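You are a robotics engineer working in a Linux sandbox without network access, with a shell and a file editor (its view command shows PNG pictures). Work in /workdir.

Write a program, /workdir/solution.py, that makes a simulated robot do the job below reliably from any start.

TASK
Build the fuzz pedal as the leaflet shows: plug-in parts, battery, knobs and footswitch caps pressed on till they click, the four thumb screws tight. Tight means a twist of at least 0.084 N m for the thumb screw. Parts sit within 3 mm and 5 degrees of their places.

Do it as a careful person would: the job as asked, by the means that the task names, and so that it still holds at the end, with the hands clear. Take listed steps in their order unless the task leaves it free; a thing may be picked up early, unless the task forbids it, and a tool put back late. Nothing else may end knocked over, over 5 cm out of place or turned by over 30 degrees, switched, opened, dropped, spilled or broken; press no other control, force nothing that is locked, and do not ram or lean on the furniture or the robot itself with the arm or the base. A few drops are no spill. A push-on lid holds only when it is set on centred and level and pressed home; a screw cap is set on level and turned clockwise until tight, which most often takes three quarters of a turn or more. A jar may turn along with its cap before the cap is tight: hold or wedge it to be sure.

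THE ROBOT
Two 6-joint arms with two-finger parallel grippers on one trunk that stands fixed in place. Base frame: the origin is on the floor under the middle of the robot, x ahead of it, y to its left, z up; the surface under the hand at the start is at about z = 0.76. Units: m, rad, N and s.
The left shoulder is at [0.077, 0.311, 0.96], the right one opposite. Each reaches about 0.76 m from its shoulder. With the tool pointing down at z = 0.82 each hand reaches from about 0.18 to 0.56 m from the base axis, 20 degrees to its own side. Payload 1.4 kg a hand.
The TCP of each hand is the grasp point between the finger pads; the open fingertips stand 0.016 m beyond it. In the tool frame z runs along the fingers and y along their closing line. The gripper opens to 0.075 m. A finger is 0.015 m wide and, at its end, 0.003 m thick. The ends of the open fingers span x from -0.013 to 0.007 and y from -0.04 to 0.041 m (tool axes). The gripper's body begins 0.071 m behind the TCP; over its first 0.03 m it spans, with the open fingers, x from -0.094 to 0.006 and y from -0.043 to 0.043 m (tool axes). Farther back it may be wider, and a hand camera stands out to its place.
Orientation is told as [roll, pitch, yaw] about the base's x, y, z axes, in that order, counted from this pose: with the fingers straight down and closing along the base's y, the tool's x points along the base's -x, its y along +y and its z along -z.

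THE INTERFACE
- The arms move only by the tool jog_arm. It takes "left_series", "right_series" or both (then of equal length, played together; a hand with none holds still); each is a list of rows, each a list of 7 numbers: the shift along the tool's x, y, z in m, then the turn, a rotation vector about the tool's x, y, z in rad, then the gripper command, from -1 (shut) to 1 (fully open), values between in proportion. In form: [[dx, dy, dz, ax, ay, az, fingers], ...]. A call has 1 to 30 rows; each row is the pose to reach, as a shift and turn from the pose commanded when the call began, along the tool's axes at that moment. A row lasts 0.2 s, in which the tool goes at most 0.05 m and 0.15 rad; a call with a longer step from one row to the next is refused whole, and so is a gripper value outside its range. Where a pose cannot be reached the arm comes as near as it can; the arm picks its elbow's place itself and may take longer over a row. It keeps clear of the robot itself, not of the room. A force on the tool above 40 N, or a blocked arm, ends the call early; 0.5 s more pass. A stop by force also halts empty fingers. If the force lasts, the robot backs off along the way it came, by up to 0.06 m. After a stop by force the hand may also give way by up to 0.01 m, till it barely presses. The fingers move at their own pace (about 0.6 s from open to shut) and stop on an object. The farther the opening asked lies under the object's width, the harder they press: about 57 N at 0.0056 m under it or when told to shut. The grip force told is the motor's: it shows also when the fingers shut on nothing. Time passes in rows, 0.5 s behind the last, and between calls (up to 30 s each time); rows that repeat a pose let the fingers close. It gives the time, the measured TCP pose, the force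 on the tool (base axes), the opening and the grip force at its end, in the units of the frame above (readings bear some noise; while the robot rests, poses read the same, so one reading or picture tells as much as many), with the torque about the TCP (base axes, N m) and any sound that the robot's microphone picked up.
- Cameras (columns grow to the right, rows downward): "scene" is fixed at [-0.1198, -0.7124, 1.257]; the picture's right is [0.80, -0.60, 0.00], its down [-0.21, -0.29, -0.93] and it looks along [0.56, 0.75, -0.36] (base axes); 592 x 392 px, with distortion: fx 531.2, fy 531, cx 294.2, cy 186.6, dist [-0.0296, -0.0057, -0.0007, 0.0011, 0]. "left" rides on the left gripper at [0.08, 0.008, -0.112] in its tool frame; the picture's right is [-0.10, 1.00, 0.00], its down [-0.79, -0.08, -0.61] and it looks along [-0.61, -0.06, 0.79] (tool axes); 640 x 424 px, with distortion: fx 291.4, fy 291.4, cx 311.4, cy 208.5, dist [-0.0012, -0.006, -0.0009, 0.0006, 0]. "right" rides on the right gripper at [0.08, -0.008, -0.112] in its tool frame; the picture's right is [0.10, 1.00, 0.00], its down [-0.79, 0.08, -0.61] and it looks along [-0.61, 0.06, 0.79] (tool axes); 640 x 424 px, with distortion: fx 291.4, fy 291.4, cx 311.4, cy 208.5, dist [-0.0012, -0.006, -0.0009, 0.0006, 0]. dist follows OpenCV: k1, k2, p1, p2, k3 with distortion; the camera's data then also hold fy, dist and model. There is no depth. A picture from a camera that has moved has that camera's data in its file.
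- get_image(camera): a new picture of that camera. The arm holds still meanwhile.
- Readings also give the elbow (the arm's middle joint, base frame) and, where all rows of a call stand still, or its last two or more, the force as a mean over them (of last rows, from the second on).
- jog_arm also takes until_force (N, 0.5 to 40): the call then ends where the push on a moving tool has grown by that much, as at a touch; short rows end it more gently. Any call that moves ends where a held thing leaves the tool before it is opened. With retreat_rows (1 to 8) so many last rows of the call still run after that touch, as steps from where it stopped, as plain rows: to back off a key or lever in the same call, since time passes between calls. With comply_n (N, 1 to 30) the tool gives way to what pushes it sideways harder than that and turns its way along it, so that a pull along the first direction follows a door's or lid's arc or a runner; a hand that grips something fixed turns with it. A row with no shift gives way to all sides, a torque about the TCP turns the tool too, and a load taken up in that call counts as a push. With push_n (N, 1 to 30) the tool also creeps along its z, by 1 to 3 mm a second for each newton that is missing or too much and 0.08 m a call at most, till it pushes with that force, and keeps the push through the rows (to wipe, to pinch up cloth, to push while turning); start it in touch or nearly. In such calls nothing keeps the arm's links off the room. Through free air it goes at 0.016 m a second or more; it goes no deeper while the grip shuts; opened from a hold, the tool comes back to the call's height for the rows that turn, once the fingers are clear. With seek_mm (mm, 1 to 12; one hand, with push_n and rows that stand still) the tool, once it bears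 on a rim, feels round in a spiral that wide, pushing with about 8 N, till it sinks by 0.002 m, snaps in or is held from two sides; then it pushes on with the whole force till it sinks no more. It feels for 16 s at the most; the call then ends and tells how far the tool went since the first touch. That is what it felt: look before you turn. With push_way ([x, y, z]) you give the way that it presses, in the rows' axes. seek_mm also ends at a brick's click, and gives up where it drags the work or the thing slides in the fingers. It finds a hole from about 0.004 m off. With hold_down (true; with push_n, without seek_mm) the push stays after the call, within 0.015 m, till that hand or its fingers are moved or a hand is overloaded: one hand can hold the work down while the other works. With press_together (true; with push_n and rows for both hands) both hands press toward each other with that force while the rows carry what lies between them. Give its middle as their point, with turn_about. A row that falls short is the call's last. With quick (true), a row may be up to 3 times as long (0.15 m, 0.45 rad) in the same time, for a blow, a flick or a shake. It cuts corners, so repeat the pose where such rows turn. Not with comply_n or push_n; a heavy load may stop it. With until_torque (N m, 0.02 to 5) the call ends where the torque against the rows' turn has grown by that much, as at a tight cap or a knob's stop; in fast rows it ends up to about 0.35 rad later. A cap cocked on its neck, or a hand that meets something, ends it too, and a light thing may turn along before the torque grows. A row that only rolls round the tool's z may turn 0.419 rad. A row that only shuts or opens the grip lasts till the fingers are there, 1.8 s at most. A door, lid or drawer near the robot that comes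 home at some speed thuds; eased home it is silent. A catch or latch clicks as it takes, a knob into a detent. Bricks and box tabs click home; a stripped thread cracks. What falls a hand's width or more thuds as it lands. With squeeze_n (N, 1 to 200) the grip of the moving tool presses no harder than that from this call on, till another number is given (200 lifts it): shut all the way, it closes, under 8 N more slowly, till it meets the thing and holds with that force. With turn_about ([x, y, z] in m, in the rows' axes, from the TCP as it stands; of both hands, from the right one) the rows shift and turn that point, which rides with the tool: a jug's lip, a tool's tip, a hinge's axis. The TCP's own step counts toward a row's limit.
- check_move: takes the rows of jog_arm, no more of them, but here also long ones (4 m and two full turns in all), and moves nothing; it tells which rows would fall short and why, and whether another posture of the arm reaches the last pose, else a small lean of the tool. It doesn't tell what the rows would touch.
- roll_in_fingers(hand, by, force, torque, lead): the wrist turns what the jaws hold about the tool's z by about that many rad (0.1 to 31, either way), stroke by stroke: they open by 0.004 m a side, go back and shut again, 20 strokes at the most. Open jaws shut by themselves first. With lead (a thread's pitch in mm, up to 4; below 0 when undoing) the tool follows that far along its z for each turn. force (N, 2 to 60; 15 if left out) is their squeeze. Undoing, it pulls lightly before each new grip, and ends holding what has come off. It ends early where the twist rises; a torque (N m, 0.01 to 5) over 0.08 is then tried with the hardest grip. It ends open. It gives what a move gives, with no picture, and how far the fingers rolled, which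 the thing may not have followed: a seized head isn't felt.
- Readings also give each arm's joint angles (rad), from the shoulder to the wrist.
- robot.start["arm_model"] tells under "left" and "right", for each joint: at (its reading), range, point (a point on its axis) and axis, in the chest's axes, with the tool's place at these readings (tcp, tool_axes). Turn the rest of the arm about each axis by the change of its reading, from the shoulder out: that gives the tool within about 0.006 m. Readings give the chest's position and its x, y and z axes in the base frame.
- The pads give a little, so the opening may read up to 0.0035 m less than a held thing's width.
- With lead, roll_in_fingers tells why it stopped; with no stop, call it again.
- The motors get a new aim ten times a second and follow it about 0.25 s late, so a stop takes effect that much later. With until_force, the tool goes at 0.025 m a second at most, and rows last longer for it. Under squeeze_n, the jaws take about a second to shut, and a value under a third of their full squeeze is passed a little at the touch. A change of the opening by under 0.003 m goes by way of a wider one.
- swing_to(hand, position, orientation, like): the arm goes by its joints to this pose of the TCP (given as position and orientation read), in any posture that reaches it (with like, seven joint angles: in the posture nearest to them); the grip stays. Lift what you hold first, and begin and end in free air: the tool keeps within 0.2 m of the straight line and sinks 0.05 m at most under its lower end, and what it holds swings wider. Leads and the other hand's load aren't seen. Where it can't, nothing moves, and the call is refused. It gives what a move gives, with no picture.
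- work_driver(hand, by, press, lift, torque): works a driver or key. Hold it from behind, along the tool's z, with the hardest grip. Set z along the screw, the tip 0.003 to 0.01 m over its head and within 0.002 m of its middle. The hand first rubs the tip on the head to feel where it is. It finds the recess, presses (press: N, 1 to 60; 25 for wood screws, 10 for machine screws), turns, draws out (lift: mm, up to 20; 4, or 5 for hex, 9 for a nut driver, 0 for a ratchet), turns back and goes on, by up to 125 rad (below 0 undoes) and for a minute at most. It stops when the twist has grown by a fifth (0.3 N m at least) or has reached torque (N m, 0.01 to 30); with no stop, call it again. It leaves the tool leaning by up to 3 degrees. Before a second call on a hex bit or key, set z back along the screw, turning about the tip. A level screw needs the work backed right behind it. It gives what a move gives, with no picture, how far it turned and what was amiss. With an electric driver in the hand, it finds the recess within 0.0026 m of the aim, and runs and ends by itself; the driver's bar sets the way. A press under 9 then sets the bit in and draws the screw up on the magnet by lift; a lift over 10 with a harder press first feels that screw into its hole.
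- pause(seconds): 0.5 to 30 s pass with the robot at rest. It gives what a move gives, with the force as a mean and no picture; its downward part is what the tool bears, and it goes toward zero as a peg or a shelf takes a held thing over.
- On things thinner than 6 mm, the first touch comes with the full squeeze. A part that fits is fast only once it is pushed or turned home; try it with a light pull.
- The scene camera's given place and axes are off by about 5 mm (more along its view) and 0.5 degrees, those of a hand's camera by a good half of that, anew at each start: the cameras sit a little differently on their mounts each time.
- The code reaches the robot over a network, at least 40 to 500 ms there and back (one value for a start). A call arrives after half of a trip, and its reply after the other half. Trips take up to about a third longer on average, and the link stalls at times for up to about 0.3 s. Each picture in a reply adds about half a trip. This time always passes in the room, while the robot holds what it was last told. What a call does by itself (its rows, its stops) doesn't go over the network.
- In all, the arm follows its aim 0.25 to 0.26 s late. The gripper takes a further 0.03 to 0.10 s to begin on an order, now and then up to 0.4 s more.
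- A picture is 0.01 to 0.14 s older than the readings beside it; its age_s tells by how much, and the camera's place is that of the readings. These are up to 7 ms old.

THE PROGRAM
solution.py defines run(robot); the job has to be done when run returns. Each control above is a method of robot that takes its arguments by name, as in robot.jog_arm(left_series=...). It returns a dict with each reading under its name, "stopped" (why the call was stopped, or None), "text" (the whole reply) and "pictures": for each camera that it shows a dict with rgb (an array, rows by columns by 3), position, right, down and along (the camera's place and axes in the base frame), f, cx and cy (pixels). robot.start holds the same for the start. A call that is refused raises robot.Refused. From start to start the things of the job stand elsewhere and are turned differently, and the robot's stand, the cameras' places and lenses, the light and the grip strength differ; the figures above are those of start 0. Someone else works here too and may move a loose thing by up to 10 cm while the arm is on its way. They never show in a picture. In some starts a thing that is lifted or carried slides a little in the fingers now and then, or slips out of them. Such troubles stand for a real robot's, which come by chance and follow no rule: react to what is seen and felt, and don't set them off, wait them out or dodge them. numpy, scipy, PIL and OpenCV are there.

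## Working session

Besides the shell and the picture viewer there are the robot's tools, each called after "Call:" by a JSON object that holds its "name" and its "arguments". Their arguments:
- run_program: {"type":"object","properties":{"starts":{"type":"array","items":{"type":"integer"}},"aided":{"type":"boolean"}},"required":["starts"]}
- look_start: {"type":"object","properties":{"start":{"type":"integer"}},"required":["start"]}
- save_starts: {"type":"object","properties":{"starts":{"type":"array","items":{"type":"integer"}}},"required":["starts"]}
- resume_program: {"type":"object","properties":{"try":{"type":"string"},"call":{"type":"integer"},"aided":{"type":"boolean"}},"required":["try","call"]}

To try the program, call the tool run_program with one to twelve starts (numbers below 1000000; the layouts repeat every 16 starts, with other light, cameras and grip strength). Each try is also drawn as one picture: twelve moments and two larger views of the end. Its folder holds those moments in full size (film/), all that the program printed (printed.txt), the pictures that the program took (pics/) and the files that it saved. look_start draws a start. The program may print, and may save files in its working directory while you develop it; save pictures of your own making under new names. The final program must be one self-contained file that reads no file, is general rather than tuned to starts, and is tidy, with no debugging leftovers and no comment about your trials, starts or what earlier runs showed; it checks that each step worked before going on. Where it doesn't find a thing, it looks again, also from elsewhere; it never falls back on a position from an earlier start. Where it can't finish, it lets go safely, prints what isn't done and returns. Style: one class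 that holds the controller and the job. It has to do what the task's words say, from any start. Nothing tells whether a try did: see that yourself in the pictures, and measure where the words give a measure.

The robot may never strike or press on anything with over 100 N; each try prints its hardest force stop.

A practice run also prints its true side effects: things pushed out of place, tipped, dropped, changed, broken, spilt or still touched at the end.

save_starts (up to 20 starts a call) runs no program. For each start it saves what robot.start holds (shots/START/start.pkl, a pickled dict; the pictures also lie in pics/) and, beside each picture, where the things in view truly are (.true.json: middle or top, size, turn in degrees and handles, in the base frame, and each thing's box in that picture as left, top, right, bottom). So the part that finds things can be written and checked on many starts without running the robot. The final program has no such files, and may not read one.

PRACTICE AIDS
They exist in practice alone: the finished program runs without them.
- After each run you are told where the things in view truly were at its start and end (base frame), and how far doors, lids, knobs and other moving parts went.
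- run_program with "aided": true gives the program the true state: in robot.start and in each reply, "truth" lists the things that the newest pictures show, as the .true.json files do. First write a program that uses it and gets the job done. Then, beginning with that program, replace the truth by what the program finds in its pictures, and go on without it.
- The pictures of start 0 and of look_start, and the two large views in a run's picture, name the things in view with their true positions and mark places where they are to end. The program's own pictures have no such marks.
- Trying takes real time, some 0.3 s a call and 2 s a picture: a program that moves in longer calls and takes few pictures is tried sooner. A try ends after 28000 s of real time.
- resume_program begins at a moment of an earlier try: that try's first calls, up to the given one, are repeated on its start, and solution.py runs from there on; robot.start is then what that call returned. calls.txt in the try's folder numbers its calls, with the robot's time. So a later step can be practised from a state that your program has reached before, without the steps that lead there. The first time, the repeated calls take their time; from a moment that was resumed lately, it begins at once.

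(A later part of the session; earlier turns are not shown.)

```bash
cd /workdir; cat dev/t9.py; cat dev/t20.py; ls cache | head -60; ls runs
```

```text
from runner import *
from truth import truth
KIT={'left':['battery','relay','capacitor','capacitor','chip','transistor','transistor'],'right':['cap','cap','knob','knob','knob','screw','screw','screw','screw']}
def aligned(b,S,side):
    T=truth(S); n='board' if side=='left' else 'panel'; t=[t for t in T if t['name']==n][0]; P=b.T[n].pose
    ref=frame((*t['centre'][:2],0.786),about_z((t['yaw']+90)*DEG)); mine=frame((*P[:2,3],b.T['parts tray' if side=='left' else 'panel tray'].pose[2,3] if b.T['parts tray' if side=='left' else 'panel tray'].pose is not None else P[2,3]-0.012),about_z(yaw_of(P)))
    A=mine@inverse(ref)
    return [dict(t,centre=apply(A,t['centre']),yaw=t['yaw']+90+yaw_of(A)/DEG) for t in T]
def centre(t,pose=None):
    p=apply(t.pose if pose is None else pose,t.shape.skin); return (p.min(0)+p.max(0))/2
def reshape(b):
    for t in b.things: t.shape=b.shapes[t.name]
    for v in b.views: v.gripper=gripper_shape(75.0)
    for h in b.hands: h.shape=gripper_shape(75.0)
def test(S,side,names=None,verbose=False):
    b=pickle.load(open(f'/workdir/cache/{S}{side}.pkl','rb')); b.shapes=make_shapes(); reshape(b); T=aligned(b,S,side); tray=b.T['parts tray' if side=='left' else 'panel tray']; out=[]; ims=[]
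    for n in KIT[side]:
        t=b.add(n); t0=time.time()
        if names and n not in names:
            continue
        c=b.candidates(t,b.views,tray.pose[:2,3],(0.115,0.105))
        if not c: out.append(f'{n} NONE'); continue
        f=c[0]; b.put(t,b.table,f.pose,f.doubt)
        u=min([u for u in T if u['name']==n],key=lambda u:np.linalg.norm(u['centre']-centre(t)),default=None)
        e=(centre(t)-u['centre'])*1000 if u else np.full(3,99)
        rival=next((g for g in c if np.linalg.norm(centre(t,g.pose)-centre(t))>0.012 and not any(x['name']==n and np.linalg.norm(x['centre']-centre(t,g.pose))<0.008 for x in T)),None)
        dt=tilt_of(f.pose)/DEG-(u['tilt'] if u else 0)
        dy=wrap(yaw_of(f.pose)/DEG-u['yaw'],360 if n=='battery' else 180) if u and n in('battery','relay','chip') and u['tilt']<30 else 0
        bad=np.linalg.norm(e)>2.5 or abs(dt)>10 or abs(dy)>6
        s=f"{n[:4]} m{f.merit:.0f} s{f.support*100:.0f} t{f.tinted*100:.0f} r{rival.merit if rival else 0:.0f}"+(f" BAD {e.round(0)} tilt {tilt_of(f.pose)/DEG:.0f}/{u['tilt'] if u else 0} dy {dy:.0f}" if bad else '')+(f' {time.time()-t0:.1f}s' if verbose else '')
        out.append(s)
        if bad or verbose:
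            v=sorted(b.views,key=lambda v:-len(seen_marks(v,t.shape,t.pose,b.blockers(v,t,t.pose[:3,3])).index)/np.linalg.norm(v.pose[:3,3]-t.pose[:3,3]))
            for vv in v[:2]:
                im=overlay(b,vv,[t],scale=4,box='auto',pad=10,gam=0.6); cv2.putText(im,f'{S}{n[:4]}',(2,12),0,0.5,(255,255,255)); ims.append(im)
    print(S,' | '.join(out),flush=True); return ims
if __name__=='__main__':
    side=sys.argv[1]; args=sys.argv[2:]; names=[a for a in args if a.isalpha() and a!='v']
    from multiprocessing import Pool
    Ss=[int(a) for a in args if a.isdigit()] or range(16)
    with Pool(2) as p: ims=sum(p.starmap(test,[(S,side,names,'v' in args) for S in Ss],1),[])
    if ims: tile(ims[:48],8)
from rp import *
P=PedalBuilder; c0=P.candidates; keep=[]
def cand(b,t,views,*a):
    r=c0(b,t,views,*a)
    if b.robot.n>=268: freeze(b,'/workdir/cache/tr9.pkl'); keep.append((t,views,r)); raise Done()
    return r
P.candidates=cand
b=upto('019_start9',238,268,lambda b:b.install(b.left,b.inner[5]))
t,views,r=keep[0]; print('guess',ps(t.pose),'table',ps(b.table.pose))
for f in r[:12]: print(round(f.merit,1),round(f.support,2),round(f.tinted,2),ps(f.pose),np.round(f.pose[:3,2],2),round(b.likeliness(t,f.pose),1))
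ims=[]
for f in (r[0],next(f for f in r if tilt_of(f.pose)>1)):
    t.pose=f.pose; ims+=[overlay(b,v,[t],8,'auto',0.6,pad=10) for v in views]
tile(ims,3,'/workdir/v/t20b.png')
0left.pkl
0right.pkl
10left.pkl
10right.pkl
11left.pkl
11right.pkl
12left.pkl
12right.pkl
13left.pkl
13right.pkl
14left.pkl
14right.pkl
15left.pkl
15right.pkl
1left.pkl
1right.pkl
2left.pkl
2right.pkl
3left.pkl
3right.pkl
4left.pkl
4right.pkl
5left.pkl
5right.pkl
6left.pkl
6right.pkl
7left.pkl
7right.pkl
8left.pkl
8right.pkl
9left.pkl
9right.pkl
tr9.pkl
002_start13
003_start10
004_start14
005_start11
005_start15
005_start3
006_start0
006_start3
007_start1
007_start2
007_start4
008_start0
008_start1
008_start2
008_start3
008_start4
008_start5
008_start6
008_start7
009_start10
009_start11
009_start12
009_start13
009_start14
009_start15
009_start8
009_start9
010_start1
011_start1
012_start1
013_start1
014_start1
015_start1
015_start2
016_start1
017_start1
017_start2
017_start4
018_start0
018_start1
018_start2
018_start3
018_start4
018_start5
019_start0
019_start10
019_start2
019_start3
019_start5
019_start7
019_start9
020_start2
021_start0
```

```bash
cd /workdir; cat dev/x11.py; cat runs/021_start0/printed.txt | head -70; cat runs/021_start0/log.txt 2>/dev/null | head
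```

```text
from tr import *
def run(robot):
    b=PedalBuilder(robot); h=b.left; out=[]
    for x,y in ((0.27,0.02),(0.3,0.02),(0.33,0.02),(0.36,0.02),(0.39,0.02),(0.42,0.02),(0.33,-0.04),(0.36,-0.04),(0.3,0.2),(0.34,0.2),(0.38,0.2),(0.3,0.32),(0.34,0.32),(0.38,0.32),(0.5,0.2)):
        az=np.arctan2(y-h.arm.base[1],x-h.arm.base[0]); line=[]
        for lean in (-35,0,25,40,55):
            zs=np.arange(0.87,0.70,-0.006)[:29]
            rows=[[*step_between(np.eye(4),inverse(h.command)@frame((x,y,z),leaning(az,lean*DEG))).tolist(),-0.7] for z in zs]
            try: r=robot.check_move(left_series=rows)
            except robot.Refused as e: line.append('REF'); continue
            out.append((x,y,lean,r['text']))
            m=re.search(r'row (\d+): ([^;]*)',r['text'])
            line.append(f"{zs[int(m.group(1))-1]:.3f}{'b' if 'body' in m.group(2) else '?'}" if m else '-')
        print(x,y,*line)
    pickle.dump(out,open('scan.pkl','wb')); print(out[1][3][:500])
0.27 0.02 0.870? - - - 0.726b
0.3 0.02 0.870? - - - 0.720b
0.33 0.02 0.870? - - - -
0.36 0.02 0.870? - - - -
0.39 0.02 0.870? - - - -
0.42 0.02 0.870? - - - -
0.33 -0.04 0.870? - - - -
0.36 -0.04 0.870? - - - -
0.3 0.2 - - - 0.828b 0.870b
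0.34 0.2 0.870? - - - 0.720?
0.38 0.2 0.870? - - - -
0.3 0.32 - - 0.786b 0.828b 0.870b
0.34 0.32 0.870? - - - 0.738?
0.38 0.32 0.870? - - - -
0.5 0.2 0.870? - - - -
every row is in reach
```

```bash
cd /workdir; cp -r src src_bak_021; cat > /tmp/e1.py <<'E'
import sys; sys.path.insert(0,'/workdir/dev')
from ed import *
# ---- constants
sub('c_const','''DECKS = {"board": 0.038, "panel": 0.0412, "enclosure": 0.002, "parts tray": 0.026, "panel tray": 0.026}
LANDMARKS = ("board", "panel", "enclosure")''','''DECKS = {"board": 0.038, "panel": 0.0412, "enclosure": 0.002, "pedal": 0.039, "parts tray": 0.026, "panel tray": 0.026}
LANDMARKS = ("board", "panel", "enclosure", "pedal")''',
'''LEAST_MERIT, LEAST_TINTED = 10.0, 0.25
SCREW_PITCH, SCREW_TWIST = 0.7, 0.13''','''LEAST_SUPPORT, LEAST_TINTED, LEAST_MERIT, SURE_MERIT = 0.37, 0.25, 10.0, 17.0
MOST_LEAN = 42 * DEG
STROKE, MOST_STROKES, SCREW_SQUEEZE, SCREW_TWIST = 2.6, 24, 15, 0.13''','UPRIGHT_BONUS = 3.0','BONUS = 3.0')
# ---- kit
sub('c_kit','''        parts += cylinder(-73.5, side * 34, 5.7, 0, 5.4) + cylinder(-73.5, side * 68, 5.7, 0, 5.4)
''','''        for y in (side * 34, side * 68):
            parts += cylinder(-73.5, y, 5.7, 0, 5.4) + circle(-73.5, y, 3.3, 5.4)
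''','''def panel_shape():
    parts''','''def panel_parts():
    parts''','''    return make_shape(parts + circle(41, 0, 4.4, 0))
''','''    return parts + circle(41, 0, 4.4, 0)


def pedal_shape():
    shafts = [part for y in (-36, 0, 36) for part in cylinder(41.6, y, 2.9, 0, 14.9, foot=False)]
    return make_shape(panel_parts() + shafts + block(0, 0, 59, 72.5, -39, -2))
''','''"board": board_shape(), "panel": panel_shape(),''','''"board": board_shape(), "panel": make_shape(panel_parts()), "pedal": pedal_shape(),''',
'''    "board": [((22.6, 0, 5.5), (5.7, 5.7, 5.5), "xy")], "panel": [((0, 0, 10), (2, 29.7, 10), "xy")],
''','''    "board": [((22.6, 0, 5.5), (5.7, 5.7, 5.5), "xy")], "panel": [((0, 0, 10), (2, 29.7, 10), "xy")],
    "pedal": [((0, 0, 10), (2, 29.7, 10), "xy")],
''')
cut('d_belief','def least_support','class Setback','')
s=open('/workdir/src/d_belief.py').read().replace('least_support(thing)','LEAST_SUPPORT'); open('/workdir/src/d_belief.py','w').write(s)
sub('d_belief','parent=None, pose=None, fitted=False)','parent=None, pose=None, tilt=0.0, fitted=False)',
'''            hand.width, hand.force = reply[hand.side + "_width"], np.array(reply[hand.side + "_ft_force"])
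''','''            hand.width, hand.force = reply[hand.side + "_width"], np.array(reply[hand.side + "_ft_force"])
            hand.twist = reply[hand.side + "_ft_torque"][2]
''')
# ---- finder
sub('e_find','least_support(thing) + (-0.06 if plate else 0.03)','LEAST_SUPPORT + (-0.06 if plate else 0.03)',
'''.astype(int)[::-1])])[:5]''','''.astype(int)[::-1])])[:6]''',
'''            slack = (9 if thing.name in ("chip", "battery") else 6) * MM
''','''            backdrop = self.backdrop(sights, spot)
            slack = (9 if thing.name in ("chip", "battery") else 6) * MM
''','''                    fit.merit = (fit.merit + merit + self.likeliness(thing, fit.pose)) / np.sqrt(len(near))
''','''                    back = inverse(fit.pose)
                    merit -= sum(merits @ hidden_by(thing.shape, apply(back, points), apply(back, eye), -MM)
                                 for eye, points, merits in backdrop)
                    fit.merit = (fit.merit + merit + self.likeliness(thing, fit.pose)) / np.sqrt(len(near))
''','''    def candidates(self''','''    @staticmethod
    def backdrop(sights, spot):
        """The marks of known things about the spot, and how well they show there: nothing can stand before those."""
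        steps = np.array([(x, y, 0, 0, 0, 0) for x, y in itertools.product(np.arange(-3, 4) * 0.5 * MM, repeat=2)])
        found = []
        for view, blockers in sights:
            for shape, pose, _ in blockers[1:]:
                marks = seen_marks(view, shape, pose, blockers[:1])
                marks = seen_marks(view, shape, pose, [], index=marks.index[np.linalg.norm(marks.points - spot, axis=1) < 0.03])
                if len(marks.index):
                    merits = (edge_agreement(marks, spot, steps, 0) - 0.35) * lone_share(marks)
                    found.append((view.pose[:3, 3], marks.points, np.maximum(merits[merits.sum(1).argmax()], 0)))
        return found

    def candidates(self''',
'''"""A bonus for a pose in which the thing would stay at rest, and a fine for one within other things."""''',
'''"""A bonus for a pose at rest with the tilt that is expected, and a fine for one within other things."""''',
'''        return UPRIGHT_BONUS * ((tilt_of(pose) < 25 * DEG) - loose * (1 if propped else 3)
                                - 20 *''','''        return BONUS * ((abs(tilt_of(pose) - thing.tilt) < 25 * DEG) - loose * (1 if propped else 3)
                        - 20 *''')
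E
python3 /tmp/e1.py; cd dev; sed -i 's/for t in b.things: t.shape=b.shapes\[t.name\]$/for t in b.things: t.shape=b.shapes[t.name]; t.tilt=getattr(t,"tilt",0.0)/' t9.py runner.py; cat > t21.py <<'E'
from rp import *
import tr
def go(b): b.install(b.left,b.inner[6])
c0=PedalBuilder.candidates
b=upto('019_start0',336,344,go)
E
python3 t21.py; cp -r ../src /tmp/src_new; time python3 t9.py left transistor chip 2>&1 | cut -c1-250
```

```text
multiprocessing.pool.RemoteTraceback: 
"""
Traceback (most recent call last):
  File "/workdir/dev/t9.py", line 21, in test
    c=b.candidates(t,b.views,tray.pose[:2,3],(0.115,0.105))
  File "/tmp/prog_5469.py", line 1008, in candidates
    fit.merit = (fit.merit + merit + self.likeliness(thing, fit.pose)) / np.sqrt(len(near))
                                     ~~~~~~~~~~~~~~~^^^^^^^^^^^^^^^^^
  File "/tmp/prog_5469.py", line 1025, in likeliness
    return UPRIGHT_BONUS * ((tilt_of(pose) < 25 * DEG) - loose * (1 if propped else 3)
           ^^^^^^^^^^^^^
NameError: name 'UPRIGHT_BONUS' is not defined
"""

The above exception was the direct cause of the following exception:

Traceback (most recent call last):
  File "/workdir/dev/t9.py", line 41, in <module>
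    with Pool(2) as p: ims=sum(p.starmap(test,[(S,side,names,'v' in args) for S in Ss],1),[])
                               ~~~~~~~~~^^^^^^^^^^^^^^^^^^^^^^^^^^^^^^^^^^^^^^^^^^^^^^^^^
NameError: name 'UPRIGHT_BONUS' is not definedTraceback (most recent call last):
  File "/tmp/e1.py", line 29, in <module>
    cut('d_belief','def least_support','class Setback','')
    ~~~^^^^^^^^^^^^^^^^^^^^^^^^^^^^^^^^^^^^^^^^^^^^^^^^^^^
  File "/workdir/dev/ed.py", line 8, in cut
    assert s.count(start)==1,(s.count(start),start); i=s.index(start); j=s.index(end,i+1) if end else len(s)
           ^^^^^^^^^^^^^^^^^
AssertionError: (0, 'def least_support')
Traceback (most recent call last):
  File "/workdir/dev/t21.py", line 5, in <module>
    b=upto('019_start0',336,344,go)
  File "/workdir/dev/rp.py", line 5, in upto
    try: action(b)
         ~~~~~~^^^
  File "/workdir/dev/t21.py", line 3, in go
    def go(b): b.install(b.left,b.inner[6])
               ~~~~~~~~~^^^^^^^^^^^^^^^^^^^
  File "/tmp/prog_5467.py", line 1648, in install
    self.locate(hand, seat.thing)
    ~~~~~~~~~~~^^^^^^^^^^^^^^^^^^
  File "/tmp/prog_5467.py", line 1538, in locate
    if thing.pose is not None and self.inspect(hand, thing):
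                                  ~~~~~~~~~~~~^^^^^^^^^^^^^
  File "/workdir/dev/tr.py", line 29, in g
    r=f(b,*a,**k)
  File "/tmp/prog_5467.py", line 1333, in inspect
    fits = self.candidates(thing, views, point[:2], [0.006 + thing.shape.reach / 2] * 2, [thing.pose])
  File "/workdir/dev/tr.py", line 29, in g
    r=f(b,*a,**k)
  File "/tmp/prog_5467.py", line 1008, in candidates
    fit.merit = (fit.merit + merit + self.likeliness(thing, fit.pose)) / np.sqrt(len(near))
                                     ~~~~~~~~~~~~~~~^^^^^^^^^^^^^^^^^
  File "/tmp/prog_5467.py", line 1025, in likeliness
    return UPRIGHT_BONUS * ((tilt_of(pose) < 25 * DEG) - loose * (1 if propped else 3)
           ^^^^^^^^^^^^^
NameError: name 'UPRIGHT_BONUS' is not defined

real	0m17.873s
user	0m21.756s
sys	0m8.044s
```

```bash
cd /workdir; rm -r src; cp -r src_bak_021 src; tail -22 src/c_kit.py; head -8 src/d_belief.py; python3 - <<'E'
import sys; sys.path.insert(0,'/workdir/dev')
from ed import *
cut('/workdir/dev/runner.py','def freeze','def checkpoint','''def freeze(b,path,extra=None):
    """light snapshot: the pictures are taken from the run's calls.pkl again"""
    r=b.robot; b.robot=None; keep=[(v,v.rgb,v.fields,v.tints) for v in b.views]; shapes=b.shapes; own={k:b.__dict__.pop(k) for k in list(b.__dict__) if callable(b.__dict__[k])}
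    for v in b.views:
        if hasattr(v,'n'): v.rgb=v.fields=None
        v.tints={}
    b.extra=extra; b.shapes=None
    try: pickle.dump(b,open(path,'wb'))
    finally:
        b.robot=r; b.shapes=shapes; b.extra=None; b.__dict__.update(own)
        for v,*k in keep: v.rgb,v.fields,v.tints=k
_look=PedalBuilder.look
def look(b,*a):
    n=getattr(b.robot,'n',None); r=_look(b,*a)
    if n is not None: b.views[-1].n=n+1
    return r
PedalBuilder.look=look
CALLS={}
''')
cut('/workdir/dev/runner.py','def thaw','def resume','''def thaw(path,robot=None,d=None):
    b=pickle.load(open(path,'rb')); b.shapes=make_shapes(); d=d or os.path.dirname(path)
    for t in b.things: t.shape=b.shapes[t.name]; t.tilt=getattr(t,'tilt',0.0)
    for v in b.views:
        if v.rgb is None:
            if d not in CALLS: CALLS.clear(); CALLS[d]=read_calls(d)
            w=make_view(unpack(CALLS[d][v.n][2])['pictures'][v.hand.side]); v.rgb,v.fields=w.rgb,w.fields
    b.robot=robot; return b
''')
E
cat > dev/snap19.py <<'E'
"""light snapshots of every candidates() call in the 019 runs"""
from runner import *
import glob
from multiprocessing import Pool
c0=PedalBuilder.candidates
def one(S):
    d=f'/workdir/runs/019_start{S}'; calls=read_calls(d)
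    def cand(b,t,views,*a):
        if len(views)<7: freeze(b,f'{d}/ca{b.robot.n}.pkl',(t,views,a))
        return c0(b,t,views,*a)
    PedalBuilder.candidates=cand; prog.ATTEMPTS=2; prog.print=lambda *a:None
    cks=sorted(int(os.path.basename(f)[2:-4]) for f in glob.glob(d+'/ck*.pkl'))
    for ck in cks:
        r=Replay(d); r.n=ck; b=thaw(f'{d}/ck{ck}.pkl',r)
        for v in b.views: pass
        seats=[s for s in (b.inner if S in(0,3,9,10) else b.outer) if s.thing is None]
        if not seats or seats[0].name in DECKS: continue
        try: b.install(b.left if S in(0,3,9,10) else b.right,seats[0])
        except (Done,Setback) as e: print(S,ck,e)
with Pool(2) as p: p.map(one,[0,3,9,10],1)
E
cd dev; time python3 snap19.py; ls -la ../runs/019*/ca*[0-9].pkl | wc -l; du -ch ../runs/019*/ca*[0-9].pkl | tail -1
```

```text
                                                   np.linspace(-half[2], half[2], 25))))
            leans, us, zs = np.reshape(np.meshgrid(np.arange(-most, most + 1, 7.5), (-4, -2, 0, 2, 4),
                                                   np.arange(-half[2], half[2] + 4, max(half[2] / 4.5, 0.7))), (3, -1))
            rotations = leaning(0 * leans, leans * DEG)
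            origins = np.c_[us, 0 * us, zs] - rotations @ (2, 0, FINGER_END - 4)
            x, _, z = np.moveaxis((face - origins[:, None]) @ rotations, -1, 0)
            touching = (z < FINGER_END - 0.8) & (z > -10) & (x < 6.4) & (x > np.maximum(-12, 0.7 * (z - FINGER_END) - 4.3))
            weights = touching / (touching.sum(1, keepdims=True) + 1e-9)
            centres = weights @ face
            spreads = np.sqrt((weights * np.square(face - centres[:, None]).sum(2)).sum(1))
            good = spreads > 1.0
            place = frame(np.array(middle) * MM, about_z(yaw * DEG))
            poses.append(place @ frame(origins[good] * MM, rotations[good]))
            widths.append(np.full(good.sum(), 2 * width * MM))
            firmness.append((np.minimum(spreads / 3, 1.2) - np.abs(centres[:, 0]) / 8)[good])
            contacts.append(apply(place, centres[good] * MM))
    return Record(poses=np.vstack(poses), widths=np.hstack(widths), firmness=np.hstack(firmness), contacts=np.vstack(contacts))


def least_support(thing):
    """The share of a thing's edges that a picture must bear out."""
    return 0.5 if "tray" in thing.name else 0.37


class Setback(Exception):
    """A step did not work out."""


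class PedalBuilder:
    """Keeps one estimate of the arms' errors and of every thing's pose, and does the job with it."""
9 238 the fingers did not close on the transistor
74
814M	total
real	4m22.052s
user	4m50.550s
sys	1m15.552s
```

```bash
cd /workdir; sed -i "s/^cut('d_belief','def least_support','class Setback','')/cut('c_kit','def least_support',None,'')/" /tmp/e1.py; python3 /tmp/e1.py; head -c 300 src/d_belief.py; tail -c 200 src/c_kit.py | cat -A | tail -5; cat > dev/t22.py <<'E'
"""reruns candidates() on snapshots: t22.py RUNGLOB names..."""
from runner import *
import glob
from multiprocessing import Pool
names=[a for a in sys.argv[2:] if a!='v']
def one(f):
    b=pickle.load(open(f,'rb'))
    if b.extra[0].name not in names: return []
    b=thaw(f); t,views,a=b.extra
    r=b.candidates(t,views,*a)
    if not r: print(f,'none'); return []
    g=r[0]; riv=[x for x in r if abs(tilt_of(x.pose)-tilt_of(g.pose))>0.7 or np.linalg.norm(x.pose[:3,3]-g.pose[:3,3])>0.005]
    print(f[14:],t.name,len(views),f'm{g.merit:.0f} s{g.support:.2f} c{g.tinted:.2f}',(g.pose[:3,3]*1000).round(),f't{tilt_of(g.pose)/DEG:.0f}',*([f'| rival {riv[0].merit:.0f} t{tilt_of(riv[0].pose)/DEG:.0f} d{np.linalg.norm(riv[0].pose[:3,3]-g.pose[:3,3])*1000:.0f}'] if riv else []),flush=True)
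    v=views[-1]; c=project(v,apply(g.pose,t.shape.middle)); im=overlay(b,v,[],3,np.r_[c-30,c+30].astype(int),0.6,[(t.shape,g.pose)]); cv2.putText(im,f[23:-4]+f' {g.merit:.0f}',(2,12),0,0.45,(255,255,255)); return [im]
fs=sorted(glob.glob(f'/workdir/runs/{sys.argv[1]}/ca*[0-9].pkl'),key=lambda f:(os.path.dirname(f),int(os.path.basename(f)[2:-4])))
with Pool(2) as p: ims=sum(p.map(one,fs,4),[])
tile(ims[:56],8,'/workdir/v/t22.png')
E
cd dev; time python3 t22.py '019*' transistor chip | sort -V
```

```text
class Setback(Exception):
    """A step did not work out."""


class PedalBuilder:
    """Keeps one estimate of the arms' errors and of every thing's pose, and does the job with it."""

    def __init__(self, robot):
        self.robot = robot
        self.shapes = make_shapes()
        self.estim[good])$
            contacts.append(apply(place, centres[good] * MM))$
    return Record(poses=np.vstack(poses), widths=np.hstack(widths), firmness=np.hstack(firmness), contacts=np.vstack(contacts))$
$
$
019_start0/ca173.pkl chip 3 m46 s0.53 c0.87 [560. 145. 787.] t69 | rival 19 t179 d10
019_start0/ca193.pkl chip 3 m39 s0.53 c0.74 [370. 202. 760.] t69 | rival 14 t4 d5
019_start0/ca226.pkl chip 3 m28 s0.57 c0.45 [370. 199. 758.] t1 | rival 7 t159 d13
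019_start0/ca306.pkl transistor 3 m16 s0.41 c0.54 [483. 148. 783.] t1 | rival 8 t83 d13
019_start0/ca344.pkl transistor 3 m5 s0.38 c0.32 [493. 255. 782.] t8 | rival 3 t90 d11
019_start0/ca366.pkl transistor 3 m3 s0.21 c0.45 [496. 246. 786.] t91 | rival 3 t1 d12
019_start0/ca372.pkl transistor 3 m8 s0.27 c0.39 [556. 218. 783.] t1 | rival 5 t90 d82
019_start0/ca379.pkl transistor 3 m13 s0.43 c0.35 [557. 218. 783.] t1 | rival 4 t90 d11
019_start3/ca349.pkl chip 3 m26 s0.48 c0.64 [629. 267. 782.] t1 | rival 4 t70 d8
019_start3/ca427.pkl transistor 3 m22 s0.51 c0.61 [477. 185. 783.] t1 | rival 7 t174 d19
019_start3/ca466.pkl transistor 3 m18 s0.49 c0.53 [541. 173. 782.] t2 | rival 4 t172 d19
019_start9/ca157.pkl chip 3 m29 s0.47 c0.85 [627. 262. 783.] t2 | rival 11 t69 d9
019_start9/ca245.pkl transistor 3 m12 s0.28 c0.61 [499. 228. 788.] t89 | rival 10 t1 d12
019_start9/ca268.pkl transistor 3 m11 s0.30 c0.57 [373. 209. 757.] t1 | rival 11 t90 d11
019_start9/ca291.pkl transistor 3 m12 s0.26 c0.53 [374. 216. 757.] t1 | rival 11 t94 d12
019_start9/ca310.pkl transistor 3 m16 s0.42 c0.65 [577. 259. 782.] t1 | rival 5 t87 d13
019_start10/ca168.pkl chip 3 m31 s0.33 c0.83 [552. 110. 786.] t68 | rival 14 t0 d6
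019_start10/ca195.pkl chip 3 m25 s0.41 c0.38 [370. 200. 761.] t71 | rival 9 t180 d10
019_start10/ca476.pkl transistor 3 m5 s0.28 c0.19 [513. 152. 781.] t1 | rival 2 t180 d18
019_start10/ca482.pkl transistor 3 m7 s0.15 c0.45 [516. 104. 779.] t0 | rival 4 t1 d84
019_start10/ca489.pkl transistor 3 m10 s0.31 c0.53 [510. 109. 787.] t93 | rival 9 t93 d20
019_start10/ca495.pkl transistor 3 m7 s0.15 c0.43 [514. 103. 781.] t0 | rival 4 t90 d11
019_start10/ca502.pkl transistor 3 m10 s0.28 c0.54 [510. 110. 786.] t87 | rival 9 t87 d19
019_start10/ca508.pkl transistor 3 m4 s0.28 c0.17 [495. 185. 779.] t1 | rival 2 t92 d53
019_start10/ca514.pkl transistor 3 m4 s0.27 c0.25 [493. 145. 779.] t0 | rival 3 t90 d15
019_start10/ca520.pkl transistor 3 m4 s-0.01 c0.65 [673.  88. 779.] t0 | rival 4 t0 d41
019_start10/ca526.pkl transistor 3 m9 s0.10 c0.89 [701. 271. 756.] t0 | rival 6 t0 d35
019_start10/ca533.pkl transistor 3 m8 s0.27 c0.63 [702. 266. 757.] t4 | rival 2 t83 d13
019_start10/ca540.pkl transistor 3 m4 s0.22 c0.54 [693. 269. 762.] t8 | rival 2 t6 d26
019_start10/ca546.pkl transistor 3 m1 s0.22 c0.22 [475. 181. 784.] t90 | rival 1 t2 d20
019_start10/ca552.pkl transistor 3 m0 s0.21 c0.00 [493.   6. 754.] t0 | rival -0 t0 d97
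019_start10/ca558.pkl transistor 3 m1 s0.19 c0.15 [432.  85. 756.] t0 | rival 1 t0 d8
019_start10/ca564.pkl transistor 3 m1 s-0.02 c0.64 [678.  39. 757.] t6 | rival 1 t0 d54
019_start10/ca570.pkl transistor 3 m7 s0.07 c0.46 [520. 330. 754.] t1 | rival 6 t90 d14
019_start10/ca577.pkl transistor 3 m9 s0.19 c0.64 [530. 341. 760.] t90 | rival 9 t0 d14
019_start10/ca583.pkl transistor 3 m3 s0.26 c0.13 [343. 181. 754.] t0 | rival 1 t89 d134
019_start10/ca589.pkl transistor 3 m10 s0.20 c0.71 [521. 320. 760.] t90 | rival 9 t90 d20
019_start10/ca596.pkl transistor 3 m12 s0.21 c0.78 [529. 341. 760.] t91 | rival 11 t89 d22
019_start10/ca623.pkl transistor 3 m24 s0.50 c0.75 [583. 103. 781.] t3 | rival 7 t82 d13
019_start10/ca646.pkl transistor 3 m18 s0.51 c0.59 [298. 169. 757.] t1 | rival 7 t82 d12
019_start10/ca670.pkl transistor 3 m17 s0.51 c0.51 [299. 169. 757.] t4 | rival 7 t83 d13
019_start10/ca694.pkl transistor 3 m17 s0.50 c0.53 [301. 170. 756.] t2 | rival 6 t176 d16
019_start10/ca717.pkl transistor 3 m18 s0.53 c0.52 [298. 170. 756.] t1 | rival 5 t178 d16
real	0m47.566s
user	1m10.676s
sys	0m17.550s
```

```bash
cd /workdir/dev; cat > t23.py <<'E'
from runner import *
ims=[]
for f,c in (('019_start9/ca245',(499,228,788)),('019_start9/ca268',(373,205,762)),('019_start10/ca489',(510,109,787)),('019_start10/ca502',(510,109,787))):
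    b=thaw(f'/workdir/runs/{f}.pkl'); t,views,a=b.extra
    r=b.candidates(t,views,*a); g=next(x for x in r if tilt_of(x.pose)>1)
    for v in views:
        c=project(v,apply(g.pose,t.shape.middle)); ims.append(overlay(b,v,[],5,np.r_[c-25,c+25].astype(int),0.6))
    for v in views[:2]:
        c=project(v,apply(g.pose,t.shape.middle)); ims.append(overlay(b,v,[],5,np.r_[c-25,c+25].astype(int),0.6,[(t.shape,g.pose)]))
tile(ims,5,'/workdir/v/t23.png')
E
python3 t23.py; ls ../shots | head -30
```

```text
0
1
10
11
12
13
14
15
2
3
4
5
6
7
8
9
```

View /workdir/v/t23.png

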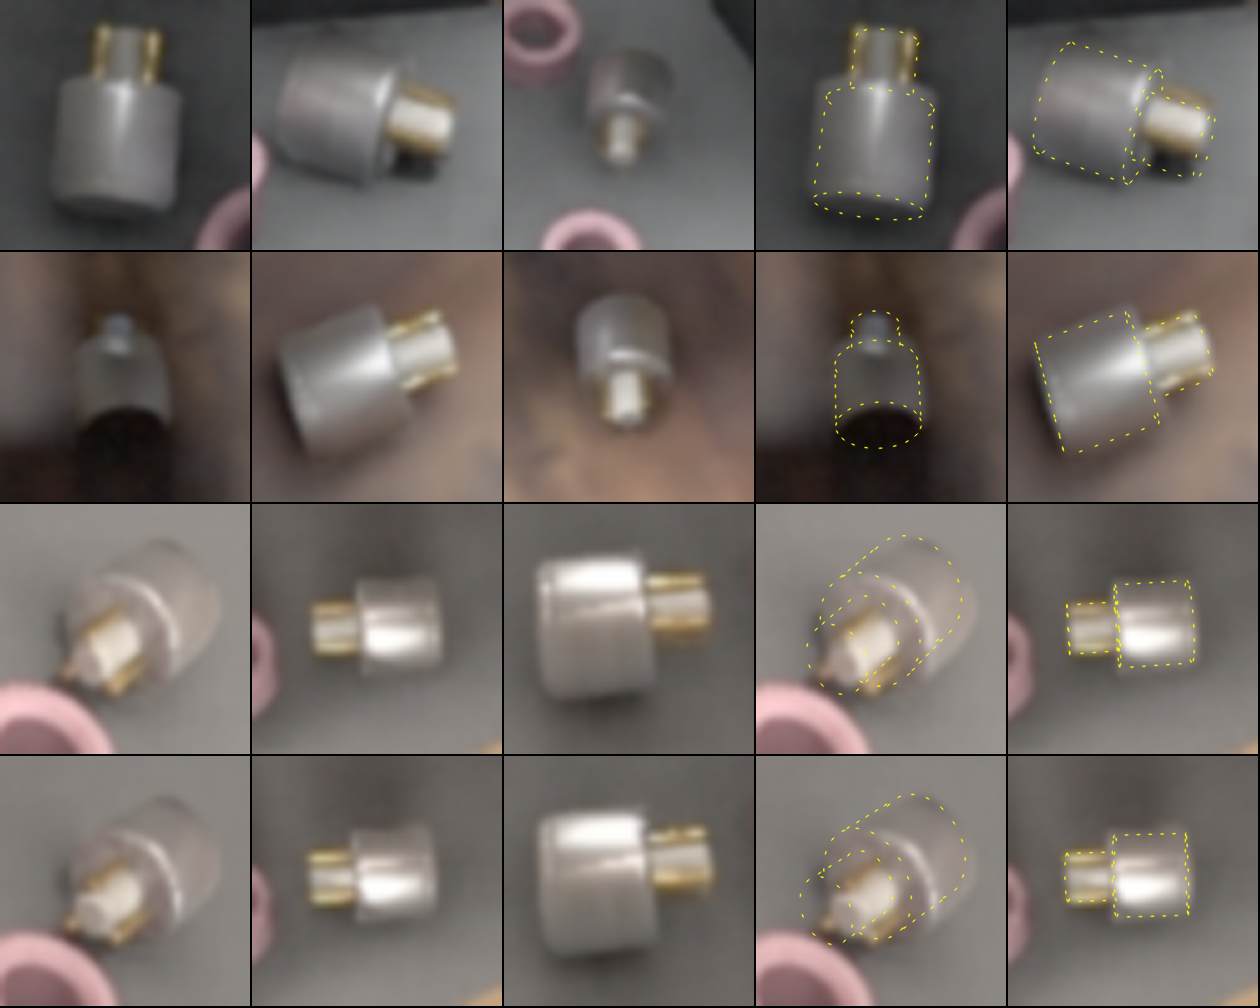

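```bash
cd /workdir/dev; grep -h "gripped.*transistor\|gripped.*capacitor" ../runs/01[89]*/log.txt | awk '{print $5,$3}' | sort | uniq -c | tr '\n' ';'; cat > t24.py <<'E'
from runner import *
from multiprocessing import Pool
cases=[]
for f,lying in (('019_start9/ca245',1),('019_start9/ca268',1),('019_start9/ca291',1),('019_start10/ca489',1),('019_start0/ca306',0),('019_start0/ca379',0),('019_start3/ca427',0),('019_start3/ca466',0),('019_start9/ca310',0),('019_start10/ca623',0),('019_start10/ca646',0)):
    b=thaw(f'/workdir/runs/{f}.pkl'); t,views,a=b.extra
    r=b.candidates(t,views,*a); g=next(x for x in r if (tilt_of(x.pose)>1)==lying)
    cases.append((lying,[(v,b.blockers(v,t,g.pose[:3,3])) for v in views],g.pose))
def score(p):
    r,lo,hi,pr,p0,foot=p
    sh=make_shape(cylinder(0,0,r,lo,hi,'silver')+cylinder(0,0,pr,p0,lo,foot=foot))
    out=[]
    for lying,s,pose in cases:
        f=match(s,sh,pose,doubt(0.8,0.8,4,4)); f=match(s,sh,f.pose,doubt(0.4,0.4,2,2)); out.append(f.merit/1.73)
    return np.array(out)
base=[4.75,5.6,13.9,2.8,0,True]
trials=[base]
for i,vals in ((0,(4.5,4.95,5.1,5.3)),(1,(5,5.3,6)),(2,(13.4,14.3,14.7)),(3,(2.0,2.3,2.55,3.1)),(4,(-0.5,0.4))):
    trials+=[base[:i]+[v]+base[i+1:] for v in vals]
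with Pool(2) as p:
    for t,s in zip(trials,p.map(score,trials)): print(t,s[:4].mean().round(1),s[4:].mean().round(1),s.round(0))
E
time python3 t24.py
```

```text
      2 capacitor 9.1;      6 capacitor 9.2;      5 capacitor 9.3;      9 capacitor 9.4;      4 capacitor 9.5;      7 capacitor 9.6;      3 capacitor 9.7;      1 capacitor 9.8;      1 capacitor 9.9;      2 transistor 10.4;      1 transistor 10.5;      2 transistor 10.7;      1 transistor 11.0;      1 transistor 8.3;      1 transistor 8.4;      3 transistor 8.5;     12 transistor 8.6;      7 transistor 8.7;      6 transistor 8.8;     10 transistor 8.9;      8 transistor 9.0;      3 transistor 9.1;      1 transistor 9.9;[4.75, 5.6, 13.9, 2.8, 0, True] 4.7 8.9 [ 5.  4.  4.  6.  8.  6. 12.  9.  7. 10. 10.]
[4.5, 5.6, 13.9, 2.8, 0, True] 4.8 8.6 [ 5.  3.  5.  6.  8.  7. 10.  8.  6.  9. 12.]
[4.95, 5.6, 13.9, 2.8, 0, True] 4.9 8.9 [ 6.  4.  4.  6.  6.  6. 12. 10.  8. 11. 10.]
[5.1, 5.6, 13.9, 2.8, 0, True] 4.9 8.8 [ 6.  4.  4.  6.  6.  5. 12. 10.  9. 10. 10.]
[5.3, 5.6, 13.9, 2.8, 0, True] 5.2 8.2 [ 7.  4.  4.  6.  6.  5. 11.  9.  9. 10.  8.]
[4.75, 5, 13.9, 2.8, 0, True] 5.8 9.2 [ 7.  5.  5.  6.  8.  7. 12.  9.  7. 10. 11.]
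[4.75, 5.3, 13.9, 2.8, 0, True] 5.5 9.1 [ 6.  5.  5.  6.  8.  7. 12.  9.  7. 10. 11.]
[4.75, 6, 13.9, 2.8, 0, True] 3.2 8.9 [ 3.  3.  2.  5.  8.  6. 11.  9.  7. 10. 11.]
[4.75, 5.6, 13.4, 2.8, 0, True] 2.8 8.4 [ 2.  2.  2.  5.  8.  6. 10.  9.  6. 10. 10.]
[4.75, 5.6, 14.3, 2.8, 0, True] 5.9 9.2 [ 6.  5.  5.  6.  8.  7. 13.  9.  7. 11. 11.]
[4.75, 5.6, 14.7, 2.8, 0, True] 6.4 9.2 [ 8.  6.  6.  5.  8.  7. 12.  9.  7. 11. 10.]
[4.75, 5.6, 13.9, 2.0, 0, True] 5.3 8.6 [ 5.  5.  5.  7.  8.  6. 11.  9.  7. 10.  9.]
[4.75, 5.6, 13.9, 2.3, 0, True] 5.1 8.6 [ 5.  5.  5.  6.  8.  6. 12.  9.  7. 10.  9.]
[4.75, 5.6, 13.9, 2.55, 0, True] 4.9 8.8 [ 5.  4.  4.  6.  8.  6. 11.  9.  7. 10. 10.]
[4.75, 5.6, 13.9, 3.1, 0, True] 4.4 9.1 [ 5.  4.  4.  5.  8.  7. 12.  9.  8. 10. 11.]
[4.75, 5.6, 13.9, 2.8, -0.5, True] 4.8 9.0 [ 6.  4.  3.  5.  8.  7. 12.  9.  7. 10. 10.]
[4.75, 5.6, 13.9, 2.8, 0.4, True] 4.3 8.8 [ 5.  4.  3.  6.  8.  7. 12.  9.  6. 10. 10.]
real	0m16.858s
user	0m17.091s
sys	0m2.668s
```

```bash
cd /workdir/dev; grep -B2 "gripped \(1[01]\.[0-9]\|9.9\) pre: transistor" ../runs/01[89]*/log.txt | cut -c1-170 | head -30; sed -i 's/^base=.*/base=[4.9,5.1,14.5,2.3,0,True]/; s/^for i,vals in .*/for i,vals in ((0,(4.7,5.1)),(1,(4.6,4.85,5.35)),(2,(14.2,14.8,15.1)),(3,(1.9,2.6,2.9)),(4,(-0.5,0.4)),(5,(False,))):/' t24.py; python3 t24.py; python3 - <<'E'
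import json,glob
for S in (9,10,15,1):
    for f in glob.glob(f'/workdir/shots/{S}/pics/*left*.true.json'):
        d=json.load(open(f))
        for t in (d if isinstance(d,list) else d.get('things',d)):
            if 'transistor' in str(t) or 'capac' in str(t): print(S,{k:v for k,v in t.items() if k!='box'})
E
```

```text
../runs/018_start1/log.txt-1094 sits False [133.6 162.6 9.0][-0.0 2.2 168.6]
../runs/018_start1/log.txt-1094 plan transistor direct contact [0.0 0.0 12.0] w 9.5 lean 2 1
../runs/018_start1/log.txt:1106 gripped 9.9 pre: transistor s0.65 n34 u3.0 calls 12
--
../runs/018_start1/log.txt-1139 sits False [140.5 166.1 8.2][-1.3 -2.3 -157.0]
../runs/018_start1/log.txt-1139 plan transistor direct contact [0.0 0.0 12.0] w 9.5 lean 1 1
../runs/018_start1/log.txt:1146 gripped 10.4 pre: transistor s0.65 n36 u2.7 calls 7
--
../runs/018_start1/log.txt-1159 sits False [147.1 166.0 7.8][-0.8 -2.5 -143.3]
../runs/018_start1/log.txt-1159 plan transistor direct contact [0.0 0.0 11.8] w 9.5 lean 7 7
../runs/018_start1/log.txt:1167 gripped 10.7 pre: transistor s0.60 n38 u8.1 calls 8
--
../runs/018_start1/log.txt-1216 cand transistor 8 s0.38 c0.34 [506.2 256.9 779.1] t0 [5, 5, 4]
../runs/018_start1/log.txt-1216 plan transistor direct contact [0.0 0.0 12.0] w 9.5 lean 1 1
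../runs/018_start1/log.txt:1223 gripped 10.4 pre: transistor s0.61 n39 u2.4 calls 7
--
../runs/018_start1/log.txt-1238 cand transistor 11 s0.40 c0.32 [494.9 251.9 780.8] t0 [11, 9, 5]
../runs/018_start1/log.txt-1238 plan transistor direct contact [0.0 0.0 12.0] w 9.5 lean 0 1
../runs/018_start1/log.txt:1247 gripped 10.5 pre: transistor s0.63 n35 u4.5 calls 9
--
../runs/018_start1/log.txt-1263 sits False [141.7 208.6 7.0][0.1 -0.6 63.7]
../runs/018_start1/log.txt-1263 plan transistor direct contact [0.0 0.0 12.0] w 9.5 lean 0 1
../runs/018_start1/log.txt:1272 gripped 11.0 pre: transistor s0.64 n34 u2.2 calls 9
--
../runs/018_start1/log.txt-1287 sits False [143.0 209.3 8.5][-0.7 -1.4 36.4]
../runs/018_start1/log.txt-1287 plan transistor direct contact [0.0 0.0 12.0] w 9.5 lean 1 1
../runs/018_start1/log.txt:1295 gripped 10.7 pre: transistor s0.55 n39 u6.6 calls 8
[4.9, 5.1, 14.5, 2.3, 0, True] 6.9 9.4 [ 7.  7.  8.  6.  8.  7. 13.  9.  8. 10. 11.]
[4.7, 5.1, 14.5, 2.3, 0, True] 6.8 9.3 [ 6.  7.  9.  5.  8.  7. 13.  9.  7. 10. 12.]
[5.1, 5.1, 14.5, 2.3, 0, True] 7.0 8.6 [ 7.  8.  8.  5.  7.  6. 11.  8.  8. 10. 10.]
[4.9, 4.6, 14.5, 2.3, 0, True] 6.4 8.9 [ 7.  7.  7.  5.  8.  7. 12.  8.  8. 10. 10.]
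[4.9, 4.85, 14.5, 2.3, 0, True] 6.7 9.2 [ 7.  7.  8.  5.  8.  7. 12.  8.  8. 11. 11.]
[4.9, 5.35, 14.5, 2.3, 0, True] 7.0 9.3 [ 7.  7.  8.  6.  7.  7. 13.  9.  8. 11. 11.]
[4.9, 5.1, 14.2, 2.3, 0, True] 7.0 9.3 [ 7.  7.  8.  6.  7.  6. 12.  9.  8. 11. 11.]
[4.9, 5.1, 14.8, 2.3, 0, True] 6.6 9.1 [ 6.  7.  8.  5.  8.  7. 12.  8.  8. 10. 11.]
[4.9, 5.1, 15.1, 2.3, 0, True] 5.8 8.7 [ 5.  6.  7.  5.  7.  7. 11.  8.  8. 10. 10.]
[4.9, 5.1, 14.5, 1.9, 0, True] 7.2 9.3 [ 7.  8.  7.  6.  8.  7. 12.  9.  8. 11. 11.]
[4.9, 5.1, 14.5, 2.6, 0, True] 7.0 9.3 [ 8.  8.  7.  5.  7.  7. 13.  9.  8. 11. 11.]
[4.9, 5.1, 14.5, 2.9, 0, True] 6.6 9.4 [ 8.  6.  7.  5.  7.  7. 13.  9.  8. 12. 11.]
[4.9, 5.1, 14.5, 2.3, -0.5, True] 6.7 9.2 [ 7.  7.  8.  5.  8.  7. 12.  9.  8. 11. 11.]
[4.9, 5.1, 14.5, 2.3, 0.4, True] 6.8 9.3 [ 6.  7.  8.  6.  8.  7. 12.  9.  8. 11. 11.]
[4.9, 5.1, 14.5, 2.3, 0, False] 6.9 9.3 [ 7.  7.  8.  6.  8.  7. 12.  9.  8. 11. 11.]
9 {'name': 'transistor', 'centre': [0.573, 0.255, 0.793], 'size': [0.01, 0.01, 0.014], 'yaw': -40.0, 'tilt': 0, 'foot_top_z': [0.786, 0.8]}
9 {'name': 'transistor', 'centre': [0.498, 0.232, 0.791], 'size': [0.01, 0.01, 0.014], 'yaw': 160.0, 'tilt': 90, 'foot_top_z': [0.785, 0.797]}
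9 {'name': 'capacitor', 'centre': [0.477, 0.253, 0.795], 'size': [0.011, 0.011, 0.018], 'yaw': 175.0, 'tilt': 0, 'foot_top_z': [0.786, 0.804]}
9 {'name': 'capacitor', 'centre': [0.542, 0.094, 0.795], 'size': [0.011, 0.011, 0.018], 'yaw': -89.0, 'tilt': 0, 'foot_top_z': [0.786, 0.804]}
10 {'name': 'transistor', 'centre': [0.573, 0.101, 0.793], 'size': [0.01, 0.01, 0.014], 'yaw': -72.0, 'tilt': 0, 'foot_top_z': [0.786, 0.8]}
10 {'name': 'transistor', 'centre': [0.504, 0.15, 0.793], 'size': [0.01, 0.01, 0.014], 'yaw': -93.0, 'tilt': 0, 'foot_top_z': [0.786, 0.8]}
10 {'name': 'capacitor', 'centre': [0.646, 0.1, 0.795], 'size': [0.011, 0.011, 0.018], 'yaw': -48.0, 'tilt': 0, 'foot_top_z': [0.786, 0.804]}
10 {'name': 'capacitor', 'centre': [0.466, 0.097, 0.795], 'size': [0.011, 0.011, 0.018], 'yaw': 30.0, 'tilt': 0, 'foot_top_z': [0.786, 0.804]}
15 {'name': 'transistor', 'centre': [0.542, 0.169, 0.793], 'size': [0.01, 0.01, 0.014], 'yaw': -97.0, 'tilt': 0, 'foot_top_z': [0.786, 0.8]}
15 {'name': 'transistor', 'centre': [0.489, 0.177, 0.793], 'size': [0.01, 0.01, 0.014], 'yaw': 139.0, 'tilt': 14, 'foot_top_z': [0.785, 0.802]}
15 {'name': 'capacitor', 'centre': [0.512, 0.196, 0.791], 'size': [0.011, 0.011, 0.018], 'yaw': -131.0, 'tilt': 90, 'foot_top_z': [0.785, 0.798]}
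15 {'name': 'capacitor', 'centre': [0.564, 0.131, 0.795], 'size': [0.011, 0.011, 0.018], 'yaw': 118.0, 'tilt': 0, 'foot_top_z': [0.786, 0.804]}
1 {'name': 'transistor', 'centre': [0.476, 0.261, 0.793], 'size': [0.01, 0.01, 0.014], 'yaw': -51.0, 'tilt': 0, 'foot_top_z': [0.786, 0.8]}
1 {'name': 'transistor', 'centre': [0.52, 0.167, 0.793], 'size': [0.01, 0.01, 0.014], 'yaw': 82.0, 'tilt': 0, 'foot_top_z': [0.786, 0.8]}
1 {'name': 'capacitor', 'centre': [0.581, 0.097, 0.795], 'size': [0.011, 0.011, 0.018], 'yaw': -20.0, 'tilt': 0, 'foot_top_z': [0.786, 0.804]}
1 {'name': 'capacitor', 'centre': [0.468, 0.217, 0.795], 'size': [0.011, 0.011, 0.018], 'yaw': 33.0, 'tilt': 0, 'foot_top_z': [0.786, 0.804]}
```

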